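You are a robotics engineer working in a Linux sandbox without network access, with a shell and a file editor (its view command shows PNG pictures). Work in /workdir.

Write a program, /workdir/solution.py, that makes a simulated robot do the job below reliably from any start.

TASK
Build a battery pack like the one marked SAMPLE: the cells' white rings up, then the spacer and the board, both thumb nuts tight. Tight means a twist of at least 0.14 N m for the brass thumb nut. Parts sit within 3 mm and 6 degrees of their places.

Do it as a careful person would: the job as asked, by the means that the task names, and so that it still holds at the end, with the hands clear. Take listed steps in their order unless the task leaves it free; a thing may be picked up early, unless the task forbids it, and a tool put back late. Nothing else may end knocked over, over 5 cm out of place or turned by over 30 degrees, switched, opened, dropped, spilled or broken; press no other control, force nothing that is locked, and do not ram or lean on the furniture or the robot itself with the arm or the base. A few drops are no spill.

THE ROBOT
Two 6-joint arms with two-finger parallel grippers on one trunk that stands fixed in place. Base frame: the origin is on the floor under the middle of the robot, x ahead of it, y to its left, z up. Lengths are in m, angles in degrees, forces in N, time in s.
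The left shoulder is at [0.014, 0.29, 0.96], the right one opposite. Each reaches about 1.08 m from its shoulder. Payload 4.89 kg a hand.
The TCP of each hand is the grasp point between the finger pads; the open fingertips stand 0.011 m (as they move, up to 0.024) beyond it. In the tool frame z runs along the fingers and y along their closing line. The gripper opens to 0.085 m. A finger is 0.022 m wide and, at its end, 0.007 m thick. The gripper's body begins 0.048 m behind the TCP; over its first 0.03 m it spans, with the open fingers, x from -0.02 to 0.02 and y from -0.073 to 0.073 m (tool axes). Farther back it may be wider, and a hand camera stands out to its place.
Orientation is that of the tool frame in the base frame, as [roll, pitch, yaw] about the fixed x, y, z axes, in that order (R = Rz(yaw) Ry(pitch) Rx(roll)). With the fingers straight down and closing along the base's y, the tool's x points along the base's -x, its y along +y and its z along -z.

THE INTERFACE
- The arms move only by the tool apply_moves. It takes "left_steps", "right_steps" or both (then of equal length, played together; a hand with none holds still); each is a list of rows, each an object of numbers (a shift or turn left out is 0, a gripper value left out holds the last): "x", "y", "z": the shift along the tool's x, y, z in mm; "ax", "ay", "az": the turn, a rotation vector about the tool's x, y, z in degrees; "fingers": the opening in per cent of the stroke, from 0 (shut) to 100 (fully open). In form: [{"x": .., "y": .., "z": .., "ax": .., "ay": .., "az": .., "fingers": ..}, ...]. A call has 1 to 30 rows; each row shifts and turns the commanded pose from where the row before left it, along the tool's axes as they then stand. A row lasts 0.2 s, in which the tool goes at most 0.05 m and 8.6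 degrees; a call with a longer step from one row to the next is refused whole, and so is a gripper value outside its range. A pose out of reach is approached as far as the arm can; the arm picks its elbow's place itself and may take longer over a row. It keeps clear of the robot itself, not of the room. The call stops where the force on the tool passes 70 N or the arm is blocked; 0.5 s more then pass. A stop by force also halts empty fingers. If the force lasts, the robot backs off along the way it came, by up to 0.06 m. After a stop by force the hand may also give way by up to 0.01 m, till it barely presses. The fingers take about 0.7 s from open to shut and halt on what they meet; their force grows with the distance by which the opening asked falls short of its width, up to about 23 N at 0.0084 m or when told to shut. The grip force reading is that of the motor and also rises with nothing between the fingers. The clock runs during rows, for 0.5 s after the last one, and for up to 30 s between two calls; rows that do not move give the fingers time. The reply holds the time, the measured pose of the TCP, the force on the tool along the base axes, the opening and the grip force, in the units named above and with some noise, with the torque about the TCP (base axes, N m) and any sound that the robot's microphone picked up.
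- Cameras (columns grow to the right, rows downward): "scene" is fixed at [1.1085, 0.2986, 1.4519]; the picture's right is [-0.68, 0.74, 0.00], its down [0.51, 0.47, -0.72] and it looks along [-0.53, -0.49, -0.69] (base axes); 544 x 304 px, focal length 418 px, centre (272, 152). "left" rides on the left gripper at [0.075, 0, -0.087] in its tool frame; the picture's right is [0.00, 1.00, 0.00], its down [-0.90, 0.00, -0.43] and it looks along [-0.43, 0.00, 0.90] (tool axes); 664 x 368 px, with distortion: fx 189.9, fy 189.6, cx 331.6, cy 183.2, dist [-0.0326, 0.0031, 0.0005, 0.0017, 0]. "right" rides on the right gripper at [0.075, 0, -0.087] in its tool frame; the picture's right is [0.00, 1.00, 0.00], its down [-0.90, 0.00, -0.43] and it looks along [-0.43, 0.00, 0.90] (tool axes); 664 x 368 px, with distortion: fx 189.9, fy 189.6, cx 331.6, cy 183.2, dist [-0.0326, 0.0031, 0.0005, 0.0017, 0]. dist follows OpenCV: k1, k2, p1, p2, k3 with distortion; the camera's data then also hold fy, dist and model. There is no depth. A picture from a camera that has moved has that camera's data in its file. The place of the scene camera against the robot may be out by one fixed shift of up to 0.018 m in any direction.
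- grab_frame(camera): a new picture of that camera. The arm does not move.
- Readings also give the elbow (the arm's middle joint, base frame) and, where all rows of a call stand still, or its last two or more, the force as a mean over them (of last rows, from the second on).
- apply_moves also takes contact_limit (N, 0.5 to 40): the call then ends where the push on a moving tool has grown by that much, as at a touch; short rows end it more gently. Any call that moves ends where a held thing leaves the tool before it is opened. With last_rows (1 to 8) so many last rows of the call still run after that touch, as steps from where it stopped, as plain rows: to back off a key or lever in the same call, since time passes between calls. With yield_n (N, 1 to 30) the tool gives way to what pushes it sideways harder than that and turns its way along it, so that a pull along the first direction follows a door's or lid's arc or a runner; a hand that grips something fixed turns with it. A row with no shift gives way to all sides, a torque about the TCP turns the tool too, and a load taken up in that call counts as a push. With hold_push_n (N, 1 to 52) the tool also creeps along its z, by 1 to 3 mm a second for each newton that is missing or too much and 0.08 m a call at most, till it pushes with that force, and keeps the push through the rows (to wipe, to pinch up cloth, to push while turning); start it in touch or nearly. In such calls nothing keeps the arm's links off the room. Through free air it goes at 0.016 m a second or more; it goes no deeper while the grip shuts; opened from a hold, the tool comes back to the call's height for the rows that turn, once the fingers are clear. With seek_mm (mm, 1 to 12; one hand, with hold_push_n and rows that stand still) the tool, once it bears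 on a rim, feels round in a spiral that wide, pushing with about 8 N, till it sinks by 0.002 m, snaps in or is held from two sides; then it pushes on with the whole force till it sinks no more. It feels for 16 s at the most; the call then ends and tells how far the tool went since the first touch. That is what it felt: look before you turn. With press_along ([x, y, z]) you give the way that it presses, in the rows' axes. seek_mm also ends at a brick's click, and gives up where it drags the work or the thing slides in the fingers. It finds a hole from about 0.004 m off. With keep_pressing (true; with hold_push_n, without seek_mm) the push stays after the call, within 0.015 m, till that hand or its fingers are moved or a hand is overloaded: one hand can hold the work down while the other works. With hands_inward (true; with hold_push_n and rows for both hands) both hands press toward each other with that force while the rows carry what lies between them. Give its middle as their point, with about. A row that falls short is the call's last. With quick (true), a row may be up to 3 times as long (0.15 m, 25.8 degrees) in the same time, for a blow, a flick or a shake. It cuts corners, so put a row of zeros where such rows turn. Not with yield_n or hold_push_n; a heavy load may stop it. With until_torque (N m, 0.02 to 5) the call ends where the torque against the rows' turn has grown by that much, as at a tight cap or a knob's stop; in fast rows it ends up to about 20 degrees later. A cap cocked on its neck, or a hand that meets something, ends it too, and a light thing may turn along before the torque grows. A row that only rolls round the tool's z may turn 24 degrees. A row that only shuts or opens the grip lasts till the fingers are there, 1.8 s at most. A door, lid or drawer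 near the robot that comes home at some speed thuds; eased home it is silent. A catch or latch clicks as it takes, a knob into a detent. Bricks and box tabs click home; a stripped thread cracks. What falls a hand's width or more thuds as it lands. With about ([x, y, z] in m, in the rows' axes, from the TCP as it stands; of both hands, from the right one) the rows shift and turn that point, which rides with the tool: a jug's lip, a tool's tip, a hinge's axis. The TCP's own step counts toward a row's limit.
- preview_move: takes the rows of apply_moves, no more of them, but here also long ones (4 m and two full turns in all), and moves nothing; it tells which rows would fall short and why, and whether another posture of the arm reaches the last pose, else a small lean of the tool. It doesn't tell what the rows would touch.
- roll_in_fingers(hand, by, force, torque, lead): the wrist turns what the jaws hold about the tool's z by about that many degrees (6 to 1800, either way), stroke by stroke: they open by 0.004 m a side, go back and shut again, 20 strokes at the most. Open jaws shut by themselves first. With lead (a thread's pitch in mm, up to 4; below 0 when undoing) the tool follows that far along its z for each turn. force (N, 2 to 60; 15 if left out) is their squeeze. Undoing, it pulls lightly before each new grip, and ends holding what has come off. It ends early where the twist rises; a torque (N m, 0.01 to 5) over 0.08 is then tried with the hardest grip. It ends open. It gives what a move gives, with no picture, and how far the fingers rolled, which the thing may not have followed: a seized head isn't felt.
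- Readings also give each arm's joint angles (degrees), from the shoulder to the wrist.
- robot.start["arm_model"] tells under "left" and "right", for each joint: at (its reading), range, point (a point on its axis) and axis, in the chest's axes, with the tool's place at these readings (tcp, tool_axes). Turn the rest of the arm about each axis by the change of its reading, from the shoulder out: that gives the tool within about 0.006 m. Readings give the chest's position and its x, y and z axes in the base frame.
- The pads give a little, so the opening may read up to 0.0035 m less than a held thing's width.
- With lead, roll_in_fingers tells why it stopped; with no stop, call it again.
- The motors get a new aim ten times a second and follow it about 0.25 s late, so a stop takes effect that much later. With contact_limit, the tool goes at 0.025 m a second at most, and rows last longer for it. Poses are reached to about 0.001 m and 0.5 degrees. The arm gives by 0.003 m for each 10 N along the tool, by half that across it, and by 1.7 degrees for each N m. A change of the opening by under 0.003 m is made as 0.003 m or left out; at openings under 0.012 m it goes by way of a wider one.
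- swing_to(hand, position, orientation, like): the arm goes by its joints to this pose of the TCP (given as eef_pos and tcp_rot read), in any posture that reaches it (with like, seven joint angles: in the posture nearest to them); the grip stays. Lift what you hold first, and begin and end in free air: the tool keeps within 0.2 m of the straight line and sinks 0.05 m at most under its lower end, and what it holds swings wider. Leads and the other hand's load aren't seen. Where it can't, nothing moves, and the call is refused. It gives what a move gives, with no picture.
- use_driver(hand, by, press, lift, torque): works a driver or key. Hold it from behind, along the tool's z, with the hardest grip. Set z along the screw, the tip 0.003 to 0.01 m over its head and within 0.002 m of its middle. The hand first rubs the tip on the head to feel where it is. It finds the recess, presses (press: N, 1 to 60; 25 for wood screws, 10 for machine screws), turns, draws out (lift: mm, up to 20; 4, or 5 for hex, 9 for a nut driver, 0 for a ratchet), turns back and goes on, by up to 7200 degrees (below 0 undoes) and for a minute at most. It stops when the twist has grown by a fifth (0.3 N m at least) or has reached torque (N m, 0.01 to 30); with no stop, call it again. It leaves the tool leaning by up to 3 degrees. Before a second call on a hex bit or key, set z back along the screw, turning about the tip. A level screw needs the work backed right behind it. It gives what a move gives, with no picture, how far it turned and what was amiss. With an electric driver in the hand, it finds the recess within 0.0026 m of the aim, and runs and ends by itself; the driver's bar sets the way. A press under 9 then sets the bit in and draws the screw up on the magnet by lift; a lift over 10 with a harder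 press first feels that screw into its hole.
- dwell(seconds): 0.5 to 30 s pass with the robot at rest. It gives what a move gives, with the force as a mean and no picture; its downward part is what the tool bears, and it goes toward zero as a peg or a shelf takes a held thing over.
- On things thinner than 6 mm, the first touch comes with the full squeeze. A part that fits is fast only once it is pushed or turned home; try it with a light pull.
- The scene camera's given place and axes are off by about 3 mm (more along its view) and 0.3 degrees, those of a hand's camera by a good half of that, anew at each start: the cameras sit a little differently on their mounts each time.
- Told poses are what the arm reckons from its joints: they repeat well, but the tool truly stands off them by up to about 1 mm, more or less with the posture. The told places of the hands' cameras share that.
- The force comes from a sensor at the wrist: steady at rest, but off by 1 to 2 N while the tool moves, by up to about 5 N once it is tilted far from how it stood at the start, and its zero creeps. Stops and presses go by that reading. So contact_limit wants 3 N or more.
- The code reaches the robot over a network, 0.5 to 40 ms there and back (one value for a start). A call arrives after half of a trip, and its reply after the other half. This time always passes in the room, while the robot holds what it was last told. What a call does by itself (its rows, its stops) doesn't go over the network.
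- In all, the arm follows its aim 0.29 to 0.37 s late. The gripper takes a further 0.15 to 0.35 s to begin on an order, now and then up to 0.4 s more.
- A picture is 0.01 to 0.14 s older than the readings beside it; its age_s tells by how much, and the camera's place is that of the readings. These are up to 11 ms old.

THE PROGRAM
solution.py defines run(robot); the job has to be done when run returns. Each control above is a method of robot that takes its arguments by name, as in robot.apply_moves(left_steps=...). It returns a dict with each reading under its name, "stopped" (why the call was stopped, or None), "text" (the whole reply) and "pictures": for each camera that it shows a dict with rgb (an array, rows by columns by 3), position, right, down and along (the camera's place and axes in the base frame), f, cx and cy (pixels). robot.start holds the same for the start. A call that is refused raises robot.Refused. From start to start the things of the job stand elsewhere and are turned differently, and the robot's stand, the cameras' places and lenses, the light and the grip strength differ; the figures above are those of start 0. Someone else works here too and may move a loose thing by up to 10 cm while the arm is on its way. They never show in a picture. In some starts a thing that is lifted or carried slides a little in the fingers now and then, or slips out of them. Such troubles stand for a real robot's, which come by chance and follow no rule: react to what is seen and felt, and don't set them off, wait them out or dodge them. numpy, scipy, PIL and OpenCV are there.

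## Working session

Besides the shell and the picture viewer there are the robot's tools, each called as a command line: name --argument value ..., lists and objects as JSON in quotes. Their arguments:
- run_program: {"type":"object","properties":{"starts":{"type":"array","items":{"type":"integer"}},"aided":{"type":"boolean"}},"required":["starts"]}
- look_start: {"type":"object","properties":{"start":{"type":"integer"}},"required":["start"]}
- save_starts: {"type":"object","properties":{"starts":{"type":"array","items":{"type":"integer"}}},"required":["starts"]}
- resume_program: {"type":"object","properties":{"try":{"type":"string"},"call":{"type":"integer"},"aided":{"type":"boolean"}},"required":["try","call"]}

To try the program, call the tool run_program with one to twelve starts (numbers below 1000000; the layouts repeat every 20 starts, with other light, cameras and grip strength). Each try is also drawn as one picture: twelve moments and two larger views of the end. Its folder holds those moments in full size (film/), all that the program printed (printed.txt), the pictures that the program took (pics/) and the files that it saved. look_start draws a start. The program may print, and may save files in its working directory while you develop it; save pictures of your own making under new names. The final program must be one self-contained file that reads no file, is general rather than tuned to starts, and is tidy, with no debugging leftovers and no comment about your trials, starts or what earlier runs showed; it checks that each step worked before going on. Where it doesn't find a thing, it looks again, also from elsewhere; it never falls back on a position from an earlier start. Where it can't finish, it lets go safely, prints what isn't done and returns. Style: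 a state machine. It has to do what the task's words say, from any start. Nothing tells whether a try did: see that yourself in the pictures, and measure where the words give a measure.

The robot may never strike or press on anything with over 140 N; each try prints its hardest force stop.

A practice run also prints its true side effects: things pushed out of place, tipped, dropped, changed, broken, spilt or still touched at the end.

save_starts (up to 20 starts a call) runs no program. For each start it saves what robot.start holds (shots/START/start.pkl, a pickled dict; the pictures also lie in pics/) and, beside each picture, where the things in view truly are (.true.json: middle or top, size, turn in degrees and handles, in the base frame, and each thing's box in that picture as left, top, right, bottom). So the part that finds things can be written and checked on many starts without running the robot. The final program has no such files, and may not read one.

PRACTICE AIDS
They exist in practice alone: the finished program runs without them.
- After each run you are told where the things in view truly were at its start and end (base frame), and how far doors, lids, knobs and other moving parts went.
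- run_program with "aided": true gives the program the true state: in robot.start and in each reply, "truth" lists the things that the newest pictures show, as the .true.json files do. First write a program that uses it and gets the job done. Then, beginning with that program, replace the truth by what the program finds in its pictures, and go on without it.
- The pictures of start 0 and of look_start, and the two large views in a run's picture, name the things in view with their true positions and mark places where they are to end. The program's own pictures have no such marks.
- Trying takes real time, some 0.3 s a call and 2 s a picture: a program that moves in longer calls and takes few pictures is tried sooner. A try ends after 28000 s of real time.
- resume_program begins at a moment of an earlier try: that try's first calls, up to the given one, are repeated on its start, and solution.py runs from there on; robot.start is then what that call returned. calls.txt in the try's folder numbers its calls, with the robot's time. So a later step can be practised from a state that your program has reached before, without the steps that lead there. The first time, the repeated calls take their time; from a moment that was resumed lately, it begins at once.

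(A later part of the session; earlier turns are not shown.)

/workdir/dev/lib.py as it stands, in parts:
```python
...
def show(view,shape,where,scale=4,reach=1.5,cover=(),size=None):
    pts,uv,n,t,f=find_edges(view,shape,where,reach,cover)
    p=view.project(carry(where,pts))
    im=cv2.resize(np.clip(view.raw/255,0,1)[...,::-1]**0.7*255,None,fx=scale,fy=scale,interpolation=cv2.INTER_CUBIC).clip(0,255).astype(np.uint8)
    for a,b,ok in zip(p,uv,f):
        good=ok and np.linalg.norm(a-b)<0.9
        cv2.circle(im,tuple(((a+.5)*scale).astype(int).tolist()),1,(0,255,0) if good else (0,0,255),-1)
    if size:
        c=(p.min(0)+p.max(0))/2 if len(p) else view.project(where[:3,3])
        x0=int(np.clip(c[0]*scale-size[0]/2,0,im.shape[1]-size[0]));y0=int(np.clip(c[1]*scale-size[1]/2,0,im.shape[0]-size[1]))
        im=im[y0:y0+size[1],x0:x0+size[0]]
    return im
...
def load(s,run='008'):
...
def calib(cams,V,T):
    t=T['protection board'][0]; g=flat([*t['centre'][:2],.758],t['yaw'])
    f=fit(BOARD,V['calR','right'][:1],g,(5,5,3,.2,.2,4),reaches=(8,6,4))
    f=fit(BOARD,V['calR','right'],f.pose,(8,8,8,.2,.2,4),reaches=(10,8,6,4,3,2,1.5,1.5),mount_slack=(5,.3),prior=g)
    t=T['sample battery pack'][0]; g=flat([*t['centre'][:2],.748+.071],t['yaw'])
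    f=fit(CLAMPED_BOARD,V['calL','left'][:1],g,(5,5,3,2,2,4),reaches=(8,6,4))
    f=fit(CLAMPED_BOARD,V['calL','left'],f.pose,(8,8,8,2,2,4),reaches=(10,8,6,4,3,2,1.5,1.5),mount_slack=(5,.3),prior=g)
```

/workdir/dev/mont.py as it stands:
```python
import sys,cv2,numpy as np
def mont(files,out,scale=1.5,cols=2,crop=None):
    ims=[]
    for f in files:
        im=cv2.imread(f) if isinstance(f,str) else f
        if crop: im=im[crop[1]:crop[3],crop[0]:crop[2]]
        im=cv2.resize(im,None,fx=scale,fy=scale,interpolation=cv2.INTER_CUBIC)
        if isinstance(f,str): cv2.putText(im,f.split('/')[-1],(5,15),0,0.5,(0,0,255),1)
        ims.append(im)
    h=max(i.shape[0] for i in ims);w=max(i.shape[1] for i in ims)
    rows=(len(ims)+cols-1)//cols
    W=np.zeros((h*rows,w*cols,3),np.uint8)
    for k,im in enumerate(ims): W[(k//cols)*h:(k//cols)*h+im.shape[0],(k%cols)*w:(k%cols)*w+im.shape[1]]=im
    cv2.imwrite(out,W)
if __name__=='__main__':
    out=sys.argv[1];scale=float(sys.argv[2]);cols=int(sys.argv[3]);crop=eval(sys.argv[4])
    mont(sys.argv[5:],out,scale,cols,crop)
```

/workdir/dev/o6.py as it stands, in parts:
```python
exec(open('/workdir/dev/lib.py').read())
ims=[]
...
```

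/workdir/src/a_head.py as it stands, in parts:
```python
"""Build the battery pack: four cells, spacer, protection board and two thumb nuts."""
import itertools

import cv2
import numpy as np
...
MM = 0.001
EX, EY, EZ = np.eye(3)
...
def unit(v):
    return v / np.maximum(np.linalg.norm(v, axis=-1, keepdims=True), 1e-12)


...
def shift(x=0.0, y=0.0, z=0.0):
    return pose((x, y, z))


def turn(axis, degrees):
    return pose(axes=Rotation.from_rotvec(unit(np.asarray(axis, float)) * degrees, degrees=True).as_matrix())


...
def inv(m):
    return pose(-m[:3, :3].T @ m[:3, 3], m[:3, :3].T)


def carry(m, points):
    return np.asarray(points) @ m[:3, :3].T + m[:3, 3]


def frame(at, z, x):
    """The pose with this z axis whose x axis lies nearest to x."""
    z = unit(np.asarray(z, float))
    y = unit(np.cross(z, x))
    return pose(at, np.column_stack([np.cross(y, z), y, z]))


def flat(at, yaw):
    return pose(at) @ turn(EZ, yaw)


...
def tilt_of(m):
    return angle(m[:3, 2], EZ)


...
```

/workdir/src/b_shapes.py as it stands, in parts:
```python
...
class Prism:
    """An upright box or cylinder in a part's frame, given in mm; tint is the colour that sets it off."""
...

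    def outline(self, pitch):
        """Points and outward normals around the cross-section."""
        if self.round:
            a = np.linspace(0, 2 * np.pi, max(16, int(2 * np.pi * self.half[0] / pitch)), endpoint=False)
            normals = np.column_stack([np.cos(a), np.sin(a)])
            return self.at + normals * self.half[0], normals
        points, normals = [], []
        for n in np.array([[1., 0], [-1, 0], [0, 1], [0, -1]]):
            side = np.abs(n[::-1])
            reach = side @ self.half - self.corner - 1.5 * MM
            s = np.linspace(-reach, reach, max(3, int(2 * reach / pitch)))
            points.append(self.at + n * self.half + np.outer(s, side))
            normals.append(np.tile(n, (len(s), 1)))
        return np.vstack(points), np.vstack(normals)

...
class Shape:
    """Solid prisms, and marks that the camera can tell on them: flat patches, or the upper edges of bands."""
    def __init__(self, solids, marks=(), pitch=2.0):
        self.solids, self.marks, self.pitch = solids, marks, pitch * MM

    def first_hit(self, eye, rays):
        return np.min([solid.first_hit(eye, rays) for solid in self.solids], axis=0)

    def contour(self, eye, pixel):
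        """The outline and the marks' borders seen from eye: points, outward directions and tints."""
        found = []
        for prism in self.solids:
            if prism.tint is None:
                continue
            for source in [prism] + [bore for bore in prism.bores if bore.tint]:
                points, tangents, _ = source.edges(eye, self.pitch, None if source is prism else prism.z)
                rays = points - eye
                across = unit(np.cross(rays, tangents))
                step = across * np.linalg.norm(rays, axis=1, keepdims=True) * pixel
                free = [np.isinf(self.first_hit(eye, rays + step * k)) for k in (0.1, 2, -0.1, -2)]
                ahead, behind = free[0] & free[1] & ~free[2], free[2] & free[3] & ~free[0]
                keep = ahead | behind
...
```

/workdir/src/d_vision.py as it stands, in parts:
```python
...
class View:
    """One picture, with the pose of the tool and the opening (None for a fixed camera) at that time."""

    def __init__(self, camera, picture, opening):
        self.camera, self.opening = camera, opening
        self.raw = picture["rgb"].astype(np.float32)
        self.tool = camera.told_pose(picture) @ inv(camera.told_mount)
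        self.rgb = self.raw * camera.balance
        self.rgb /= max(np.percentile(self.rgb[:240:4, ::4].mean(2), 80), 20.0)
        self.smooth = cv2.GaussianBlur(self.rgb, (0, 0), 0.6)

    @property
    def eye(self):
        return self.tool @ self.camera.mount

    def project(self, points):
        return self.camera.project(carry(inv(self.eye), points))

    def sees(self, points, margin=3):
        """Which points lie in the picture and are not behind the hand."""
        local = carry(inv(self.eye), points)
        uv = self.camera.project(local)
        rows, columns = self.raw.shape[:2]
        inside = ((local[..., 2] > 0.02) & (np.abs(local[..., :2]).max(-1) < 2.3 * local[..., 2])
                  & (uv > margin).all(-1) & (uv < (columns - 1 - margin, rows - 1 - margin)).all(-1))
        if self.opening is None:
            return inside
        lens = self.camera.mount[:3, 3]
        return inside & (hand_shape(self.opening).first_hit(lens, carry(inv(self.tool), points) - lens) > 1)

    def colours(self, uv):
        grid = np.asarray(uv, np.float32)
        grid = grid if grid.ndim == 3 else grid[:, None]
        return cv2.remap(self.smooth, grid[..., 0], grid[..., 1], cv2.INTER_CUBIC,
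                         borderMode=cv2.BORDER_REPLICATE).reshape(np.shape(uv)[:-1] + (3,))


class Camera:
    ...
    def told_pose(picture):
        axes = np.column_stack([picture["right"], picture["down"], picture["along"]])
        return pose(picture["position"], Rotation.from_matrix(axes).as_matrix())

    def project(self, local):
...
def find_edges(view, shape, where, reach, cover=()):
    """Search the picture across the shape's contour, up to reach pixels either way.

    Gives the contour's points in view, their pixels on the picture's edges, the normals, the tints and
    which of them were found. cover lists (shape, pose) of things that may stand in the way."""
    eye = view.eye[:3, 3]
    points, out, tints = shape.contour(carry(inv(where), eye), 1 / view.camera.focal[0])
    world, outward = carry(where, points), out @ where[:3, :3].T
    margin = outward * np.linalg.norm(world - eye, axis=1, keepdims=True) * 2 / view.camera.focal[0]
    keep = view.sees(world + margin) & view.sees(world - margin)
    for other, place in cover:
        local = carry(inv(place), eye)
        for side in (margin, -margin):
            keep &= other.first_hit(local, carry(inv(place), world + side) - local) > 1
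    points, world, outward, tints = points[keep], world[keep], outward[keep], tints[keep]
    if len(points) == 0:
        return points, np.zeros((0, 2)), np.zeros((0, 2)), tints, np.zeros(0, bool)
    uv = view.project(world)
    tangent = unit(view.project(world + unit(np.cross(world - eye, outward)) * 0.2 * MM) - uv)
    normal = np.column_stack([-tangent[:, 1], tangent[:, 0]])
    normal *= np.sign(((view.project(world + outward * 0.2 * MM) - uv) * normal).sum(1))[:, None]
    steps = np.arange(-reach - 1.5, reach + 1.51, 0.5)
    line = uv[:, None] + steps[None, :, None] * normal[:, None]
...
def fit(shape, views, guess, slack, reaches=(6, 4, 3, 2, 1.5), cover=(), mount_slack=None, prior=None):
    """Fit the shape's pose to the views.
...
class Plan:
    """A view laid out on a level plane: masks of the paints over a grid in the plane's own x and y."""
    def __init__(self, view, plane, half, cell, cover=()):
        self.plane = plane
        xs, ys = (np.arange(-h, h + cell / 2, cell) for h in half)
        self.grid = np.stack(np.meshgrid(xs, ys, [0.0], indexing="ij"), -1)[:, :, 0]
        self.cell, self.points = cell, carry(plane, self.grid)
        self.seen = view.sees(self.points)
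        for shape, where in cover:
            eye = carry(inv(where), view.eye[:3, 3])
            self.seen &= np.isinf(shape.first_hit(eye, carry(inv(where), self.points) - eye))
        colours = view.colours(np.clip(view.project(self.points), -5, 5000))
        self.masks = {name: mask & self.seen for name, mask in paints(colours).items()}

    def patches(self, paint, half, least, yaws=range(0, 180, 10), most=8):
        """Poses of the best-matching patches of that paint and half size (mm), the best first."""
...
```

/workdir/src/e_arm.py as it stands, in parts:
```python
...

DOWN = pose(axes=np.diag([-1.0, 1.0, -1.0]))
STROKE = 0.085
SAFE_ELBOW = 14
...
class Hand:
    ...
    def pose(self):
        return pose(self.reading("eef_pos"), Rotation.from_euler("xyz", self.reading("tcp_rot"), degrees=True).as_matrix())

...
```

```bash
cd /workdir; cp -r src src_old; python3 - <<'E'
s=open('src/a_head.py').read()
s=s.replace("import itertools\n","import itertools\nfrom functools import cached_property\n")
open('src/a_head.py','w').write(s)

s=open('src/b_shapes.py').read()
s=s.replace('''    def outline(self, pitch):''','''    def distance(self, points):
        """How far the points are outside the prism; below zero inside it."""
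        off = np.abs(points[:, :2] - self.at)
        if self.round:
            side = np.linalg.norm(off, axis=1) - self.half[0]
        else:
            side = np.linalg.norm(np.maximum(off - self.half, 0), axis=1) + np.minimum((off - self.half).max(1), 0)
        up = np.maximum(self.z[0] - points[:, 2], points[:, 2] - self.z[1])
        return np.hypot(np.maximum(side, 0), np.maximum(up, 0)) + np.minimum(np.maximum(side, up), 0)

    def skin(self, pitch):
        """Points all over the prism's surface."""
        low, high = np.r_[self.at - self.half, self.z[0]], np.r_[self.at + self.half, self.z[1]]
        ticks = [np.linspace(a, b, int(np.ceil((b - a) / pitch)) + 1) for a, b in zip(low, high)]
        points = np.stack(np.meshgrid(*ticks), -1).reshape(-1, 3)
        points = points[(np.isclose(points, low) | np.isclose(points, high)).any(1)]
        if self.round:
            off = points[:, :2] - self.at
            points[:, :2] = self.at + off / np.maximum(np.linalg.norm(off, axis=1, keepdims=True) / self.half[0], 1)
        return points

    def outline(self, pitch):''')
s=s.replace('''        self.solids, self.marks, self.pitch = solids, marks, pitch * MM

    def first_hit(self, eye, rays):
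        return np.min([solid.first_hit(eye, rays) for solid in self.solids], axis=0)
''','''        self.solids, self.marks, self.pitch = solids, marks, pitch * MM
        low = np.min([np.r_[s.at - s.half, s.z[0]] for s in solids], axis=0) / MM
        high = np.max([np.r_[s.at + s.half, s.z[1]] for s in solids], axis=0) / MM
        self.hull = Prism(*(low + high)[:2] / 2, (high - low)[:2] / 2, low[2], high[2])

    @cached_property
    def skin(self):
        return np.vstack([solid.skin(4 * MM) for solid in self.solids])

    def distance(self, points):
        return np.min([solid.distance(points) for solid in self.solids], axis=0)

    def first_hit(self, eye, rays):
        hits = self.hull.first_hit(eye, rays)
        near = np.isfinite(hits)
        hits[near] = np.min([solid.first_hit(eye, rays[near]) for solid in self.solids], axis=0)
        return hits
''')
s=s.rstrip()+'''


class Thing:
    """A shape at a pose."""

    def __init__(self, shape, where):
        self.shape, self.pose, self.at = shape, where, where[:3, 3]

    @cached_property
    def skin(self):
        return carry(self.pose, self.shape.skin)

    def moved(self, by):
        return Thing(self.shape, by @ self.pose)

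    def hides(self, eye, points, beyond=1.0):
        """Which rays from eye meet the thing before they have gone that share of the way to the points."""
        back = inv(self.pose)
        return self.shape.first_hit(carry(back, eye), (points - eye) @ back[:3, :3].T) < beyond

    def gap(self, others, enough=0.04):
        """The distance to the nearest of the other things, or enough if that is less."""
        points = carry(inv(self.pose), np.vstack([np.zeros((0, 3))] + [other.skin for other in others]))
        return self.shape.distance(points[self.shape.hull.distance(points) < enough]).min(initial=enough)


'''
open('src/b_shapes.py','w').write(s)
E
cat > src/c_parts.py <<'E'
# ---------------------------------------------------------------- the parts (mm)

# Mixes of red, green and blue that are higher on a surface than around it.
TINTS = {
    "dark": (-0.33, -0.33, -0.33),
    "bright": (0.33, 0.33, 0.33),
    "blue": (-1.0, 0.0, 0.75),
    "green": (-0.8, 0.9, -0.35),
    "tinned": (0.9, 0.0, 0.1),
    "gold": (1.0, 0.0, -0.2),
    "brass": (0.6, 0.25, -0.85),
    "orange": (0.9, -0.2, -0.7),
    "slate": (-1.5, 0.0, 1.5),
}
TINT_NAMES = list(TINTS)

# Long parts lie along their x axis; z is up when they sit in the pack.
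CUPS = (36, 12, -12, -36)
STUDS = (-62, 62)
PLATE_TOP, CUP_TOP, POST_TOP, CELL_TOP, STUD_TOP = 6, 18, 48, 71, 84
NUT_HOME, THREAD = 79, 5
PAD_HALF = 11

DOWN = pose(axes=np.diag([-1.0, 1.0, -1.0]))


class Part(Shape):
    """A kind of part.

    paint, half, level: its colour, its half size, and the height of that patch over the work board.
    origin: the height of its origin under that patch. width: what the jaws close on."""

    name = paint = half = level = origin = width = None
    slack = (10, 10, 8, 12, 8, 8)
    yaws = range(0, 180, 10)

    def guesses(self, patch, close):
        """The poses that a patch of its paint may stand for."""
        return [patch @ shift(z=-self.origin * MM)]

    def refine(self, where, views, cover):
        return fit(self, views, where, self.slack, cover=cover)

    def pinches(self, where):
        """Ways to grip it, as (cost, pose of the tool with its origin between the fingertips)."""
        raise NotImplementedError

    def lies(self):
        """Ways to lay it down, as turns from its own axes, the best first."""
        return [np.eye(4)]


class Base(Part):
    name, paint, half, level, origin, width = "base", "base", (74, 30), 4, 5, 24

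    def __init__(self):
        cups = [Prism(x, 0, 12.2, PLATE_TOP, CUP_TOP, "dark", bores=[Prism(x, 0, 9.8, PLATE_TOP, 20)]) for x in CUPS]
        posts = [Prism(x, 0, 5.6, PLATE_TOP, POST_TOP, "dark") for x in STUDS]
        studs = [Prism(x, 0, 2.5, POST_TOP, STUD_TOP) for x in STUDS]
        feet = [Prism(0, 0, (66, 22), 0, 2.2)]
        super().__init__([Prism(0, 0, (74, 30), 2.2, PLATE_TOP, "dark", corner=5)] + cups + posts + studs + feet,
                         [Prism(x, 0, 4.6, 7, 7, "bright") for x in CUPS])

    def pinches(self, where):
        for yaw, pitch, roll in itertools.product((0, 180), (0, -10, 10, -20, 20), (0, -6, 6)):
            height = PLATE_TOP + 2 + PAD_HALF * np.sin(np.radians(abs(pitch))) + 0.3 * abs(roll)
            yield (abs(pitch) + 3 * abs(roll),
                   where @ flat((0, 0, height * MM), yaw) @ DOWN @ turn(EY, pitch) @ turn(EX, roll))


class Strip(Part):
    """A long flat part, gripped across; depth is where the fingertips go, from its underside."""

    half, width, depth = (72, 15), 30, None

    def pinches(self, where):
        along = where[:3, 0]
        level = frame(where[:3, 3], EZ - along * along[2], along)
        for yaw, x, pitch in itertools.product((0, 180), (0, -12, 12, -24, 24), (0, -15, 15)):
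            height = self.depth - self.half[1] * abs(where[2, 1]) + PAD_HALF * np.sin(np.radians(abs(pitch))) / 2
            yield abs(x) / 2 + 2 * abs(pitch), level @ flat((x * MM, 0, height * MM), yaw) @ DOWN @ turn(EY, pitch)


class Spacer(Strip):
    name, paint, level, origin, depth = "spacer", "spacer", 12, 7, 1

    def __init__(self):
        holes = [Prism(x, 0, 10, -1, 9, "blue") for x in CUPS]
        bosses = [Prism(x, 0, 7.2, 8, 23, "blue") for x in STUDS]
        super().__init__([Prism(0, 0, self.half, 0, 8, "blue", corner=1, bores=holes)] + bosses,
                         [Prism(x, 0, 2.9, 23, 23, "dark") for x in STUDS])


class Board(Strip):
    name, paint, level, origin, depth = "board", "board", 12, 2, -2.5

    def __init__(self):
        rings = [Prism(x, 0, 7.1, 2, 2, "gold") for x in STUDS]
        pads = [Prism(x, 0, (4.6, 6.6), 2, 2, "tinned", corner=0.5) for x in (CUPS[0], CUPS[-1])]
        super().__init__([Prism(0, 0, self.half, 0.7, 2, "green"), Prism(0, 0, (7, 16), 2, 8)], rings + pads)


class Sample(Part):
    """The finished pack, known by its board."""

    name, paint, half, level, origin = "sample", "board", (66, 15), CELL_TOP + 2, CELL_TOP + 2
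    slack = (10, 10, 8, 0.5, 0.5, 8)

    def __init__(self):
        top = self.level
        pads = [Prism(x, 0, (4.6, 6.6), top, top, "tinned", corner=0.5) for x in (CUPS[0], CUPS[-1])]
        super().__init__([Prism(0, 0, Strip.half, top - 1.3, top, "green"), Prism(0, 0, (7, 16), top, top + 6)]
                         + [Prism(x, 0, 11.5, top, top + 12) for x in STUDS], pads)


class Cell(Part):
    """Its origin is in its middle, the white ring at +z."""

    name, paint, half, level, origin, width = "cell", "cell", (28, 9), 13, 0, 18.4
    slack = (6, 6, 6, 8, 8, 0.1)
    radius, end, ring = 9.2, 32.5, 8.5

    def __init__(self):
        sleeve = self.end - self.ring
        super().__init__([Prism(0, 0, self.radius, -self.end, sleeve, "orange"), Prism(0, 0, self.radius, sleeve, self.end)],
                         [Prism(0, 0, self.radius, 0, sleeve, "orange")], pitch=1.5)

    def guesses(self, patch, close):
        return [patch @ turn(EY, 90) @ shift(z=self.ring / 2 * MM)]

    def ring_light(self, where, view):
        """How light the picture is where the ring should be."""
        towards = carry(inv(where), view.eye[:3, 3]) * (1, 1, 0)
        spots = unit(towards) * self.radius + np.outer(self.end - self.ring * np.array([0.35, 0.5, 0.65]), EZ)
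        return view.colours(view.project(carry(where, spots * MM)))[:, 0].mean()

    def refine(self, where, views, cover):
        turned = where @ shift(z=-self.ring * MM) @ turn(EX, 180)
        fits = [fit(self, views, guess, self.slack, cover=cover) for guess in (where, turned)]
        return max(fits, key=lambda found: sum(self.ring_light(found.pose, view) for view in views))

    def pinches(self, where):
        axis = where[:3, 2]
        level = frame(where[:3, 3], EZ - axis * axis[2], axis)
        for yaw, x, pitch in itertools.product((0, 180), (-15, -9, -21), (0, -15, 15)):
            height = -5 + PAD_HALF * np.sin(np.radians(abs(pitch))) / 2
            yield abs(x + 15) + abs(pitch), level @ flat((x * MM, 0, height * MM), yaw) @ DOWN @ turn(EY, pitch)

    def lies(self):
        return [turn(EY, side * slope) for slope in (90, 60, 45) for side in (1, -1)]


class Nut(Part):
    """Its origin is in its middle, the hub at -z."""

    name, paint, half, level, origin, width = "nut", "nut", (9, 9), 6, 3, 21.2
    slack = (5, 5, 6, 15, 15, 0.1)
    yaws = range(0, 90, 45)
    wheel = (-3, 6)

    def __init__(self):
        super().__init__([Prism(0, 0, self.width / 2, *self.wheel, "brass"), Prism(0, 0, 6, -6, self.wheel[0], "brass")],
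                         [Prism(0, 0, 2.6, z, z, "dark") for z in (6, -6)], pitch=1.0)

    def guesses(self, patch, close):
        upright = patch @ shift(z=-self.origin * MM)
        others = [turn(EX, 180)] + [turn(EZ, yaw) @ turn(EY, 90) for yaw in range(0, 360, 45)]
        return [upright] + [upright @ other for other in others if close]

    def pinches(self, where):
        tilt, middle = tilt_of(where), carry(where, EZ * np.mean(self.wheel) * MM)
        if tilt < 8:
            stances = [(abs(pitch), yaw, pitch) for yaw in range(0, 360, 15) for pitch in (0, -12, 12)]
        else:
            way = np.degrees(np.arctan2(where[1, 2], where[0, 2]))
            yaws = [way] if tilt < 170 else range(0, 360, 30)
            leans = [lean for lean in (tilt, 50, 40, 30, 15, 0) if lean <= min(tilt, 50)]
            stances = [(min(tilt, 50) - lean, yaw + 90 - 90 * side, -side * lean)
                       for yaw in yaws for lean in leans for side in (1, -1)]
        lowest = Thing(self, where).skin[:, 2].min()
        for cost, yaw, pitch in stances:
            aside = np.clip(pitch / 40, -1, 1) * -7 * MM
            pinch = flat(middle, yaw) @ DOWN @ turn(EY, pitch) @ shift(aside, 0, 3.5 * MM)
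            corner = pinch[2, 3] - PAD_HALF * MM * abs(pinch[2, 0])
            yield cost, shift(z=max(0, lowest + 0.8 * MM - corner)) @ pinch

    def lies(self):
        return [turn(EY, side * slope) for slope in (0, 15, 30, 45, 90) for side in (1, -1)]


BASE, SPACER, BOARD, SAMPLE, CELL, NUT = Base(), Spacer(), Board(), Sample(), Cell(), Nut()
PACK = Shape([Prism(0, 0, (75, 31), 0, 8), Prism(0, 0, (74, 16), 8, 87)])

# The places of the parts on the base, in the order of the work.
SEATS = ([Thing(CELL, shift(x * MM, 0, (PLATE_TOP + CELL.end) * MM)) for x in CUPS]
         + [Thing(SPACER, shift(z=POST_TOP * MM)), Thing(BOARD, shift(z=CELL_TOP * MM))]
         + [Thing(NUT, shift(x * MM, 0, NUT_HOME * MM)) for x in STUDS])

# The work board: x points away from the robot, z = 0 is its top.
BENCH_HALF, BENCH_THICK = (120, 300), 8
BENCH = Shape([Prism(0, 0, BENCH_HALF, -BENCH_THICK, 0, "slate", corner=12)], pitch=6.0)
BENCH_RESTS = Shape([Prism(x, y, (11, 4), 0, 10) for x in (-66, 0) for y in (-229, -151)]
                    + [Prism(-35, y, (20, 11), 0, 4) for y in (110, 160, 210, 260)])


def fingertip(opening):
    """How far the fingertips stand beyond the TCP."""
    return np.interp(opening, (0.018, 0.03, 0.045, 0.06, 0.075, 0.085), (24.3, 23.6, 22.0, 19.3, 15.0, 11.0)) * MM


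def hand_front(opening):
    """What the hand hides from its camera, in the tool frame."""
    half, tip = opening / MM / 2, fingertip(opening) / MM
    inner = min(half, 11)
    return Shape([Prism(0, side * (half + 5.5), (11.5, 6), tip - 40, tip + 0.5) for side in (1, -1)]
                 + [Prism(0, side * (inner + 75) / 2, (20, (75 - inner) / 2), -80, tip - 35) for side in (1, -1)]
                 + [Prism(0, 0, (22, 45), -80, -46)])


def hand_body(opening):
    """The fingers, their links, the gripper's body and the camera, in the tool frame."""
    half, tip = opening / MM / 2, fingertip(opening) / MM
    fingers = [Prism(0, side * (half + thick / 2), (wide, thick / 2), tip - back, tip - front)
               for side in (1, -1) for wide, thick, back, front in ((PAD_HALF, 7.5, 14, 0), (PAD_HALF, 13, 38, 14), (20, 30, 55, 38))]
    return Shape(fingers + [Prism(0, 0, (20, 73), -80, -30), Prism(0, 0, 42, -260, -80),
                            Prism(-42, 0, (13, 18), -115, -80), Prism(70, 0, (28, 15), -115, -82)])


E
python3 - <<'E'
s=open('/workdir/src/d_vision.py').read()
s=s.replace('''    """One picture, with the pose of the tool and the opening (None for a fixed camera) at that time."""

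    def __init__(self, camera, picture, opening):
        self.camera, self.opening = camera, opening
        self.raw = picture["rgb"].astype(np.float32)
        self.tool = camera.told_pose(picture) @ inv(camera.told_mount)
        self.rgb = self.raw * camera.balance
        self.rgb /= max(np.percentile(self.rgb[:240:4, ::4].mean(2), 80), 20.0)
        self.smooth = cv2.GaussianBlur(self.rgb, (0, 0), 0.6)
''','''    """One picture, with the pose of the tool and the opening (None for a fixed camera) at that time."""

    def __init__(self, camera, picture, opening):
        self.camera = camera
        self.tool = camera.told_pose(picture) @ inv(camera.told_mount)
        self.blinds = [] if opening is None else [Thing(hand_front(opening), self.tool)]
        rgb = picture["rgb"].astype(np.float32) * camera.balance
        self.rgb = cv2.GaussianBlur(rgb / max(np.percentile(rgb[:240:4, ::4].mean(2), 80), 20.0), (0, 0), 0.6)
''')
a=s.index('    def sees(self'); b=s.index('    def colours(')
s=s[:a]+'''    def sees(self, points, cover=()):
        """Which points lie in the picture and are not behind the hand, its load or the things in cover."""
        local = carry(inv(self.eye), points)
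        uv = self.camera.project(local)
        seen = ((local[..., 2] > 0.02) & (np.abs(local[..., :2]).max(-1) < 2.3 * local[..., 2])
                & (uv > 3).all(-1) & (uv < np.array(self.rgb.shape[1::-1]) - 4).all(-1))
        for thing in [*self.blinds, *cover]:
            seen[seen] = ~thing.hides(self.eye[:3, 3], points[seen])
        return seen

'''+s[b:]
s=s.replace("self.smooth","self.rgb")
a=s.index('    keep = view.sees(world + margin)'); b=s.index('    points, world, outward, tints = points[keep]')
s=s[:a]+'    keep = view.sees(world + margin, cover) & view.sees(world - margin, cover)\n'+s[b:]
s=s.replace("cover lists (shape, pose) of things that may stand in the way.","cover lists things that may stand in the way.")
s=s.replace('''        self.seen = view.sees(self.points)
        for shape, where in cover:
            eye = carry(inv(where), view.eye[:3, 3])
            self.seen &= np.isinf(shape.first_hit(eye, carry(inv(where), self.points) - eye))
''','''        self.seen = view.sees(self.points)
        for thing in cover:
            self.seen &= ~thing.hides(view.eye[:3, 3], self.points, np.inf)
''')
s=s.rstrip()+'''


def find_part(part, view, plane, half, cover, close=False):
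    """Fits of this kind of part where the view shows its paint, within half (m) of the plane's origin."""
    plan = Plan(view, plane @ shift(z=part.level * MM), half, (1.5 if close else 2.5) * MM, cover)
    for patch in plan.patches(part.paint, part.half, 0.25, part.yaws):
        rough = max((fit(part, [view], guess, part.slack, (12, 9, 6, 4, 2) if close else (6, 4, 3, 2), cover)
                     for guess in part.guesses(patch, close)), key=lambda found: found.share)
        yield part.refine(rough.pose, [view], cover)


'''
open('/workdir/src/d_vision.py','w').write(s)
s=open('/workdir/src/e_arm.py').read()
s=s.replace("DOWN = pose(axes=np.diag([-1.0, 1.0, -1.0]))\n","")
open('/workdir/src/e_arm.py','w').write(s)
s=open('/workdir/dev/lib.py').read()
s=s.replace("np.clip(view.raw/255,0,1)","np.clip(view.rgb/1.3,0,1)").replace("CLAMPED_BOARD","SAMPLE").replace(".748+.071",".748").replace("(5,5,3,2,2,4)","(5,5,3,.5,.5,4)").replace("(8,8,8,2,2,4)","(8,8,8,.5,.5,4)")
open('/workdir/dev/lib.py','w').write(s)
E
cat > dev/o7.py <<'E'
exec(open('/workdir/dev/lib.py').read())
import time
NM={'sample':'sample battery pack','base':'pack base','spacer':'cell spacer','board':'protection board','cell':'pack cell','nut':'brass thumb nut'}
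for s in (0,1,2,3,4,5,9,10,13,17):
    d,cams,V,T=load(s); calib(cams,V,T)
    t=T['pack work board'][0]; W=flat([*t['centre'][:2],.747],t['yaw']+90)
    vs=V['over','left']+V['over','right']; cover=[]; t0=time.time(); print('---',s)
    for part in (SAMPLE,BASE,SPACER,BOARD,CELL,NUT):
        out=[];good=[]
        for v in vs:
            o=[]
            for f in find_part(part,v,W@shift(.05),(.25,.45),cover):
                e=min(np.linalg.norm(f.pose[:2,3]-t['centre'][:2]) for t in T[NM[part.name]])
                o.append(f"{'*' if e<.02 else ''}{f.share:.2f}/{f.count}/{e*1e3:.0f}")
                if e<.02 and f.share>.5: good.append(f)
            out.append(' '.join(o))
        cover+=[Thing(PACK if part is SAMPLE else part,f.pose) for f in good]
        print(part.name,' | '.join(out))
    print(round(time.time()-t0,1))
E
python3 dev/o7.py
```

```text
--- 0
sample *1.00/155/2 0.74/157/369 | *0.95/150/4 1.00/176/397
base 0.35/49/43 | 0.44/65/30
spacer *0.94/199/5 0.13/27/363 0.22/48/366 0.16/33/304 0.23/32/372 | *0.97/307/1
board *1.00/305/6 | *1.00/249/1
cell *0.95/133/1 *0.97/135/2 *0.91/115/2 *0.93/115/1 0.25/30/29 0.22/27/25 | *0.96/133/4 *0.92/114/4 *0.90/114/4 *0.97/138/4 0.25/31/26 0.23/28/28 0.25/30/30 0.16/19/32
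nut *1.00/115/5 *0.98/110/6 0.46/46/216 0.48/56/159 0.32/32/201 0.39/42/182 | *1.00/115/3 *1.00/111/7 0.28/31/163 0.33/37/179 0.46/30/223 0.43/38/209
6.3
--- 1
sample *0.99/155/2 0.90/200/370 | *0.96/151/4 1.00/178/397
base *0.98/104/4 0.77/62/65 | 0.20/37/91
spacer *0.97/236/5 0.27/59/253 0.10/21/197 0.15/33/246 0.18/56/183 0.18/36/222 | *0.94/292/2 0.15/26/216
board *0.99/304/3 | *1.00/263/1
cell *0.98/118/2 *0.93/115/2 *0.93/115/2 *0.96/136/2 0.26/32/27 0.25/31/34 0.22/27/26 0.20/24/33 | *0.93/115/5 *0.94/117/4 *0.90/114/4 *0.94/119/8 0.16/19/28 0.26/32/30 0.23/28/28 0.35/43/23
nut *1.00/112/3 0.40/47/256 0.36/43/314 0.38/43/285 0.24/27/272 | *1.00/111/5 0.41/46/319 0.45/50/260 0.24/27/388 0.10/11/354 *0.59/62/9 0.41/46/307 0.32/36/290
7.8
--- 2
sample *0.99/149/2 0.89/190/368 | *0.94/149/5 1.00/178/397
base *0.98/211/2 | *0.98/216/2
spacer *0.95/341/2 0.27/58/364 0.18/37/383 0.28/58/351 0.11/32/283 0.19/42/269 | *0.95/321/1 0.11/32/288 0.22/39/292
board *0.99/302/1 | *0.99/260/1
cell *0.96/135/2 *0.92/113/2 *0.90/114/3 *0.94/131/3 0.25/31/26 0.25/30/32 | *0.95/132/3 *0.91/115/5 *0.91/114/6 *0.93/120/6 0.25/30/34 0.25/30/32 0.23/28/28
nut *1.00/115/3 *0.83/93/5 0.47/55/52 *0.85/95/6 0.40/45/39 | *1.00/111/7 0.25/28/48 *0.72/79/1 *0.41/45/15 0.34/38/33
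7.2
--- 3
sample *0.98/149/3 0.91/202/368 | *0.97/154/5 1.00/178/396
base *0.96/93/6 | *0.92/107/5
spacer *0.93/283/2 0.18/37/378 0.26/41/361 0.25/56/277 | *0.96/314/2 0.11/25/289 0.38/38/308
board *1.00/306/2 | *1.00/263/1
cell *0.93/115/4 *0.93/117/4 *0.98/120/4 *0.99/137/3 0.26/32/33 | *0.97/130/3 *0.90/112/4 *0.93/116/4 *0.94/119/8 0.38/45/39 0.25/30/31 0.23/28/26 0.39/47/28
nut *1.00/111/3 0.52/61/338 0.46/47/395 0.43/45/379 0.41/46/360 *0.46/51/3 | *1.00/119/3 0.34/38/343 *0.63/67/6 *0.30/33/19 0.45/37/392 0.31/34/358 0.58/33/406
7.2
--- 4
sample *1.00/155/2 0.83/174/371 | *0.96/152/3 1.00/178/398
base *0.99/133/9 | *0.98/120/9 0.33/89/386
spacer *0.98/312/4 0.22/49/477 0.07/16/422 0.27/54/462 0.23/51/399 | *0.99/314/1 0.13/33/435 0.04/11/401
board *0.99/303/6 | *1.00/263/1
cell *0.92/113/3 *0.90/113/3 *0.98/136/3 *0.97/137/3 0.25/31/28 0.24/29/35 | *0.98/120/3 *0.94/118/2 *0.94/117/2 *0.99/139/2 0.23/28/33 0.23/28/28 0.16/19/22 0.24/29/30
nut *1.00/112/3 *0.94/105/4 0.37/45/243 0.41/48/183 0.48/57/228 0.38/42/209 0.00/0/85 0.07/8/99 | *1.00/111/3 *1.00/111/4 0.44/49/248 0.42/47/186 0.00/0/241 0.06/7/298 0.23/26/294 0.45/50/235
8.0
--- 5
sample *0.98/147/2 0.91/201/369 | *0.96/152/4 1.00/178/397
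base *1.00/239/1 0.28/80/200 0.36/87/184 | *1.00/240/1 0.34/88/318 0.44/145/231
spacer *0.97/237/4 0.21/46/268 0.21/34/243 0.22/47/182 0.18/35/220 | *0.98/305/4 0.12/31/231 0.35/36/216
board *0.99/303/1 | *0.99/261/1
cell *0.91/115/3 *0.95/116/3 *0.93/114/2 *0.96/135/2 0.25/31/26 0.23/28/30 0.23/28/33 | *0.93/115/5 *0.86/108/5 *0.88/111/6 *0.94/119/8 0.15/18/28 0.26/31/30 0.23/28/28 0.36/43/30
nut *1.00/112/3 *1.00/111/2 0.48/58/131 0.34/41/186 0.00/0/180 0.36/41/157 0.00/0/76 0.00/0/238 | *1.00/119/1 0.00/0/59 0.41/48/135 0.43/48/195 0.00/0/126 0.00/0/103 0.33/38/165 *1.00/121/11
9.0
--- 9
sample *0.99/154/2 0.92/207/370 | *0.96/150/3 1.00/178/397
base *1.00/245/1 | *1.00/319/1
spacer *0.98/353/5 0.17/35/402 0.26/54/375 0.11/16/408 0.14/30/313 0.18/38/309 | *1.00/348/2 0.12/21/316 0.64/38/308
board *1.00/306/3 | *1.00/263/1
cell *0.93/115/2 *0.91/115/2 *0.97/118/2 *0.97/135/1 0.23/28/26 0.25/31/28 0.25/30/32 | *0.97/119/3 *0.92/116/2 *0.97/120/3 *0.96/119/4 0.11/13/24 0.22/27/28 0.16/19/30 0.22/27/32
nut *0.55/62/6 *0.89/100/9 0.40/47/51 *0.34/38/10 0.33/39/29 | *0.54/61/3 *0.97/111/3 0.37/41/46 *0.41/46/17 0.30/34/29
7.5
--- 10
sample *1.00/152/2 0.74/162/366 | *0.96/151/4 1.00/178/397
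base *0.99/150/2 | *1.00/148/2
spacer *0.98/256/2 0.22/53/272 0.27/54/254 0.22/50/203 0.15/32/212 | *1.00/275/5 0.42/41/226
board *1.00/306/2 | *1.00/263/0
cell *0.94/116/3 *0.96/135/3 *0.92/116/3 *0.98/136/2 0.23/28/37 0.19/23/25 0.26/31/25 0.25/31/33 | *0.94/116/4 *0.94/117/4 *0.93/117/3 *0.98/138/3 0.21/26/32 0.24/29/27 0.50/61/28 0.15/18/32
nut *1.00/133/3 *1.00/112/2 0.30/37/118 0.45/52/65 0.41/48/103 0.37/42/84 | *0.93/103/1 *0.87/97/5 0.42/47/131 0.41/46/70 0.43/48/117 0.35/39/101
7.5
--- 13
sample *1.00/150/2 0.92/196/369 | *0.94/149/4 1.00/178/396
base 0.47/149/298 0.23/57/330 0.13/21/53 | 0.33/93/373 *0.93/103/3 0.12/28/320
spacer *0.94/286/7 0.20/30/424 0.26/49/406 0.16/33/343 0.21/44/350 0.24/43/336 | *0.86/266/5 0.13/31/348
board *0.99/303/2 | *0.98/257/1
cell *0.97/118/4 *0.99/123/2 *0.90/113/3 *0.93/115/3 0.25/31/31 0.22/27/32 0.27/33/23 0.18/22/28 | *0.90/112/7 *0.82/102/5 *0.76/96/5 *0.89/127/6 0.17/20/28 0.23/28/29 0.64/77/21
nut *1.00/111/2 *1.00/112/1 0.56/65/238 0.00/0/203 0.00/0/212 0.37/44/291 0.00/0/242 0.00/0/227 | *1.00/112/6 *0.96/108/7 0.43/48/297 0.00/0/395 0.31/34/247 0.00/0/208 0.41/45/284 0.26/29/269
8.1
--- 17
sample *0.99/152/2 0.92/207/373 | *0.94/149/4 1.00/178/397
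base *0.98/140/5 | *0.96/150/3
spacer *0.98/243/4 0.13/29/343 0.22/41/320 0.10/21/320 0.20/55/276 | *0.98/271/3 0.10/25/318 0.10/16/317
board *0.99/302/5 | *1.00/262/1
cell *0.94/118/2 *0.96/136/2 *0.95/117/2 *0.97/137/2 | *0.97/120/7 *0.92/115/6 *0.86/108/7 *0.85/107/8 0.25/30/30 0.23/28/26 0.15/18/34 0.15/18/27
nut *1.00/112/7 0.31/38/173 0.35/39/115 0.28/31/156 0.29/33/138 | *1.00/111/7 0.41/46/176 0.42/56/115 *1.00/111/1 0.32/36/158 0.31/34/142
7.0
```

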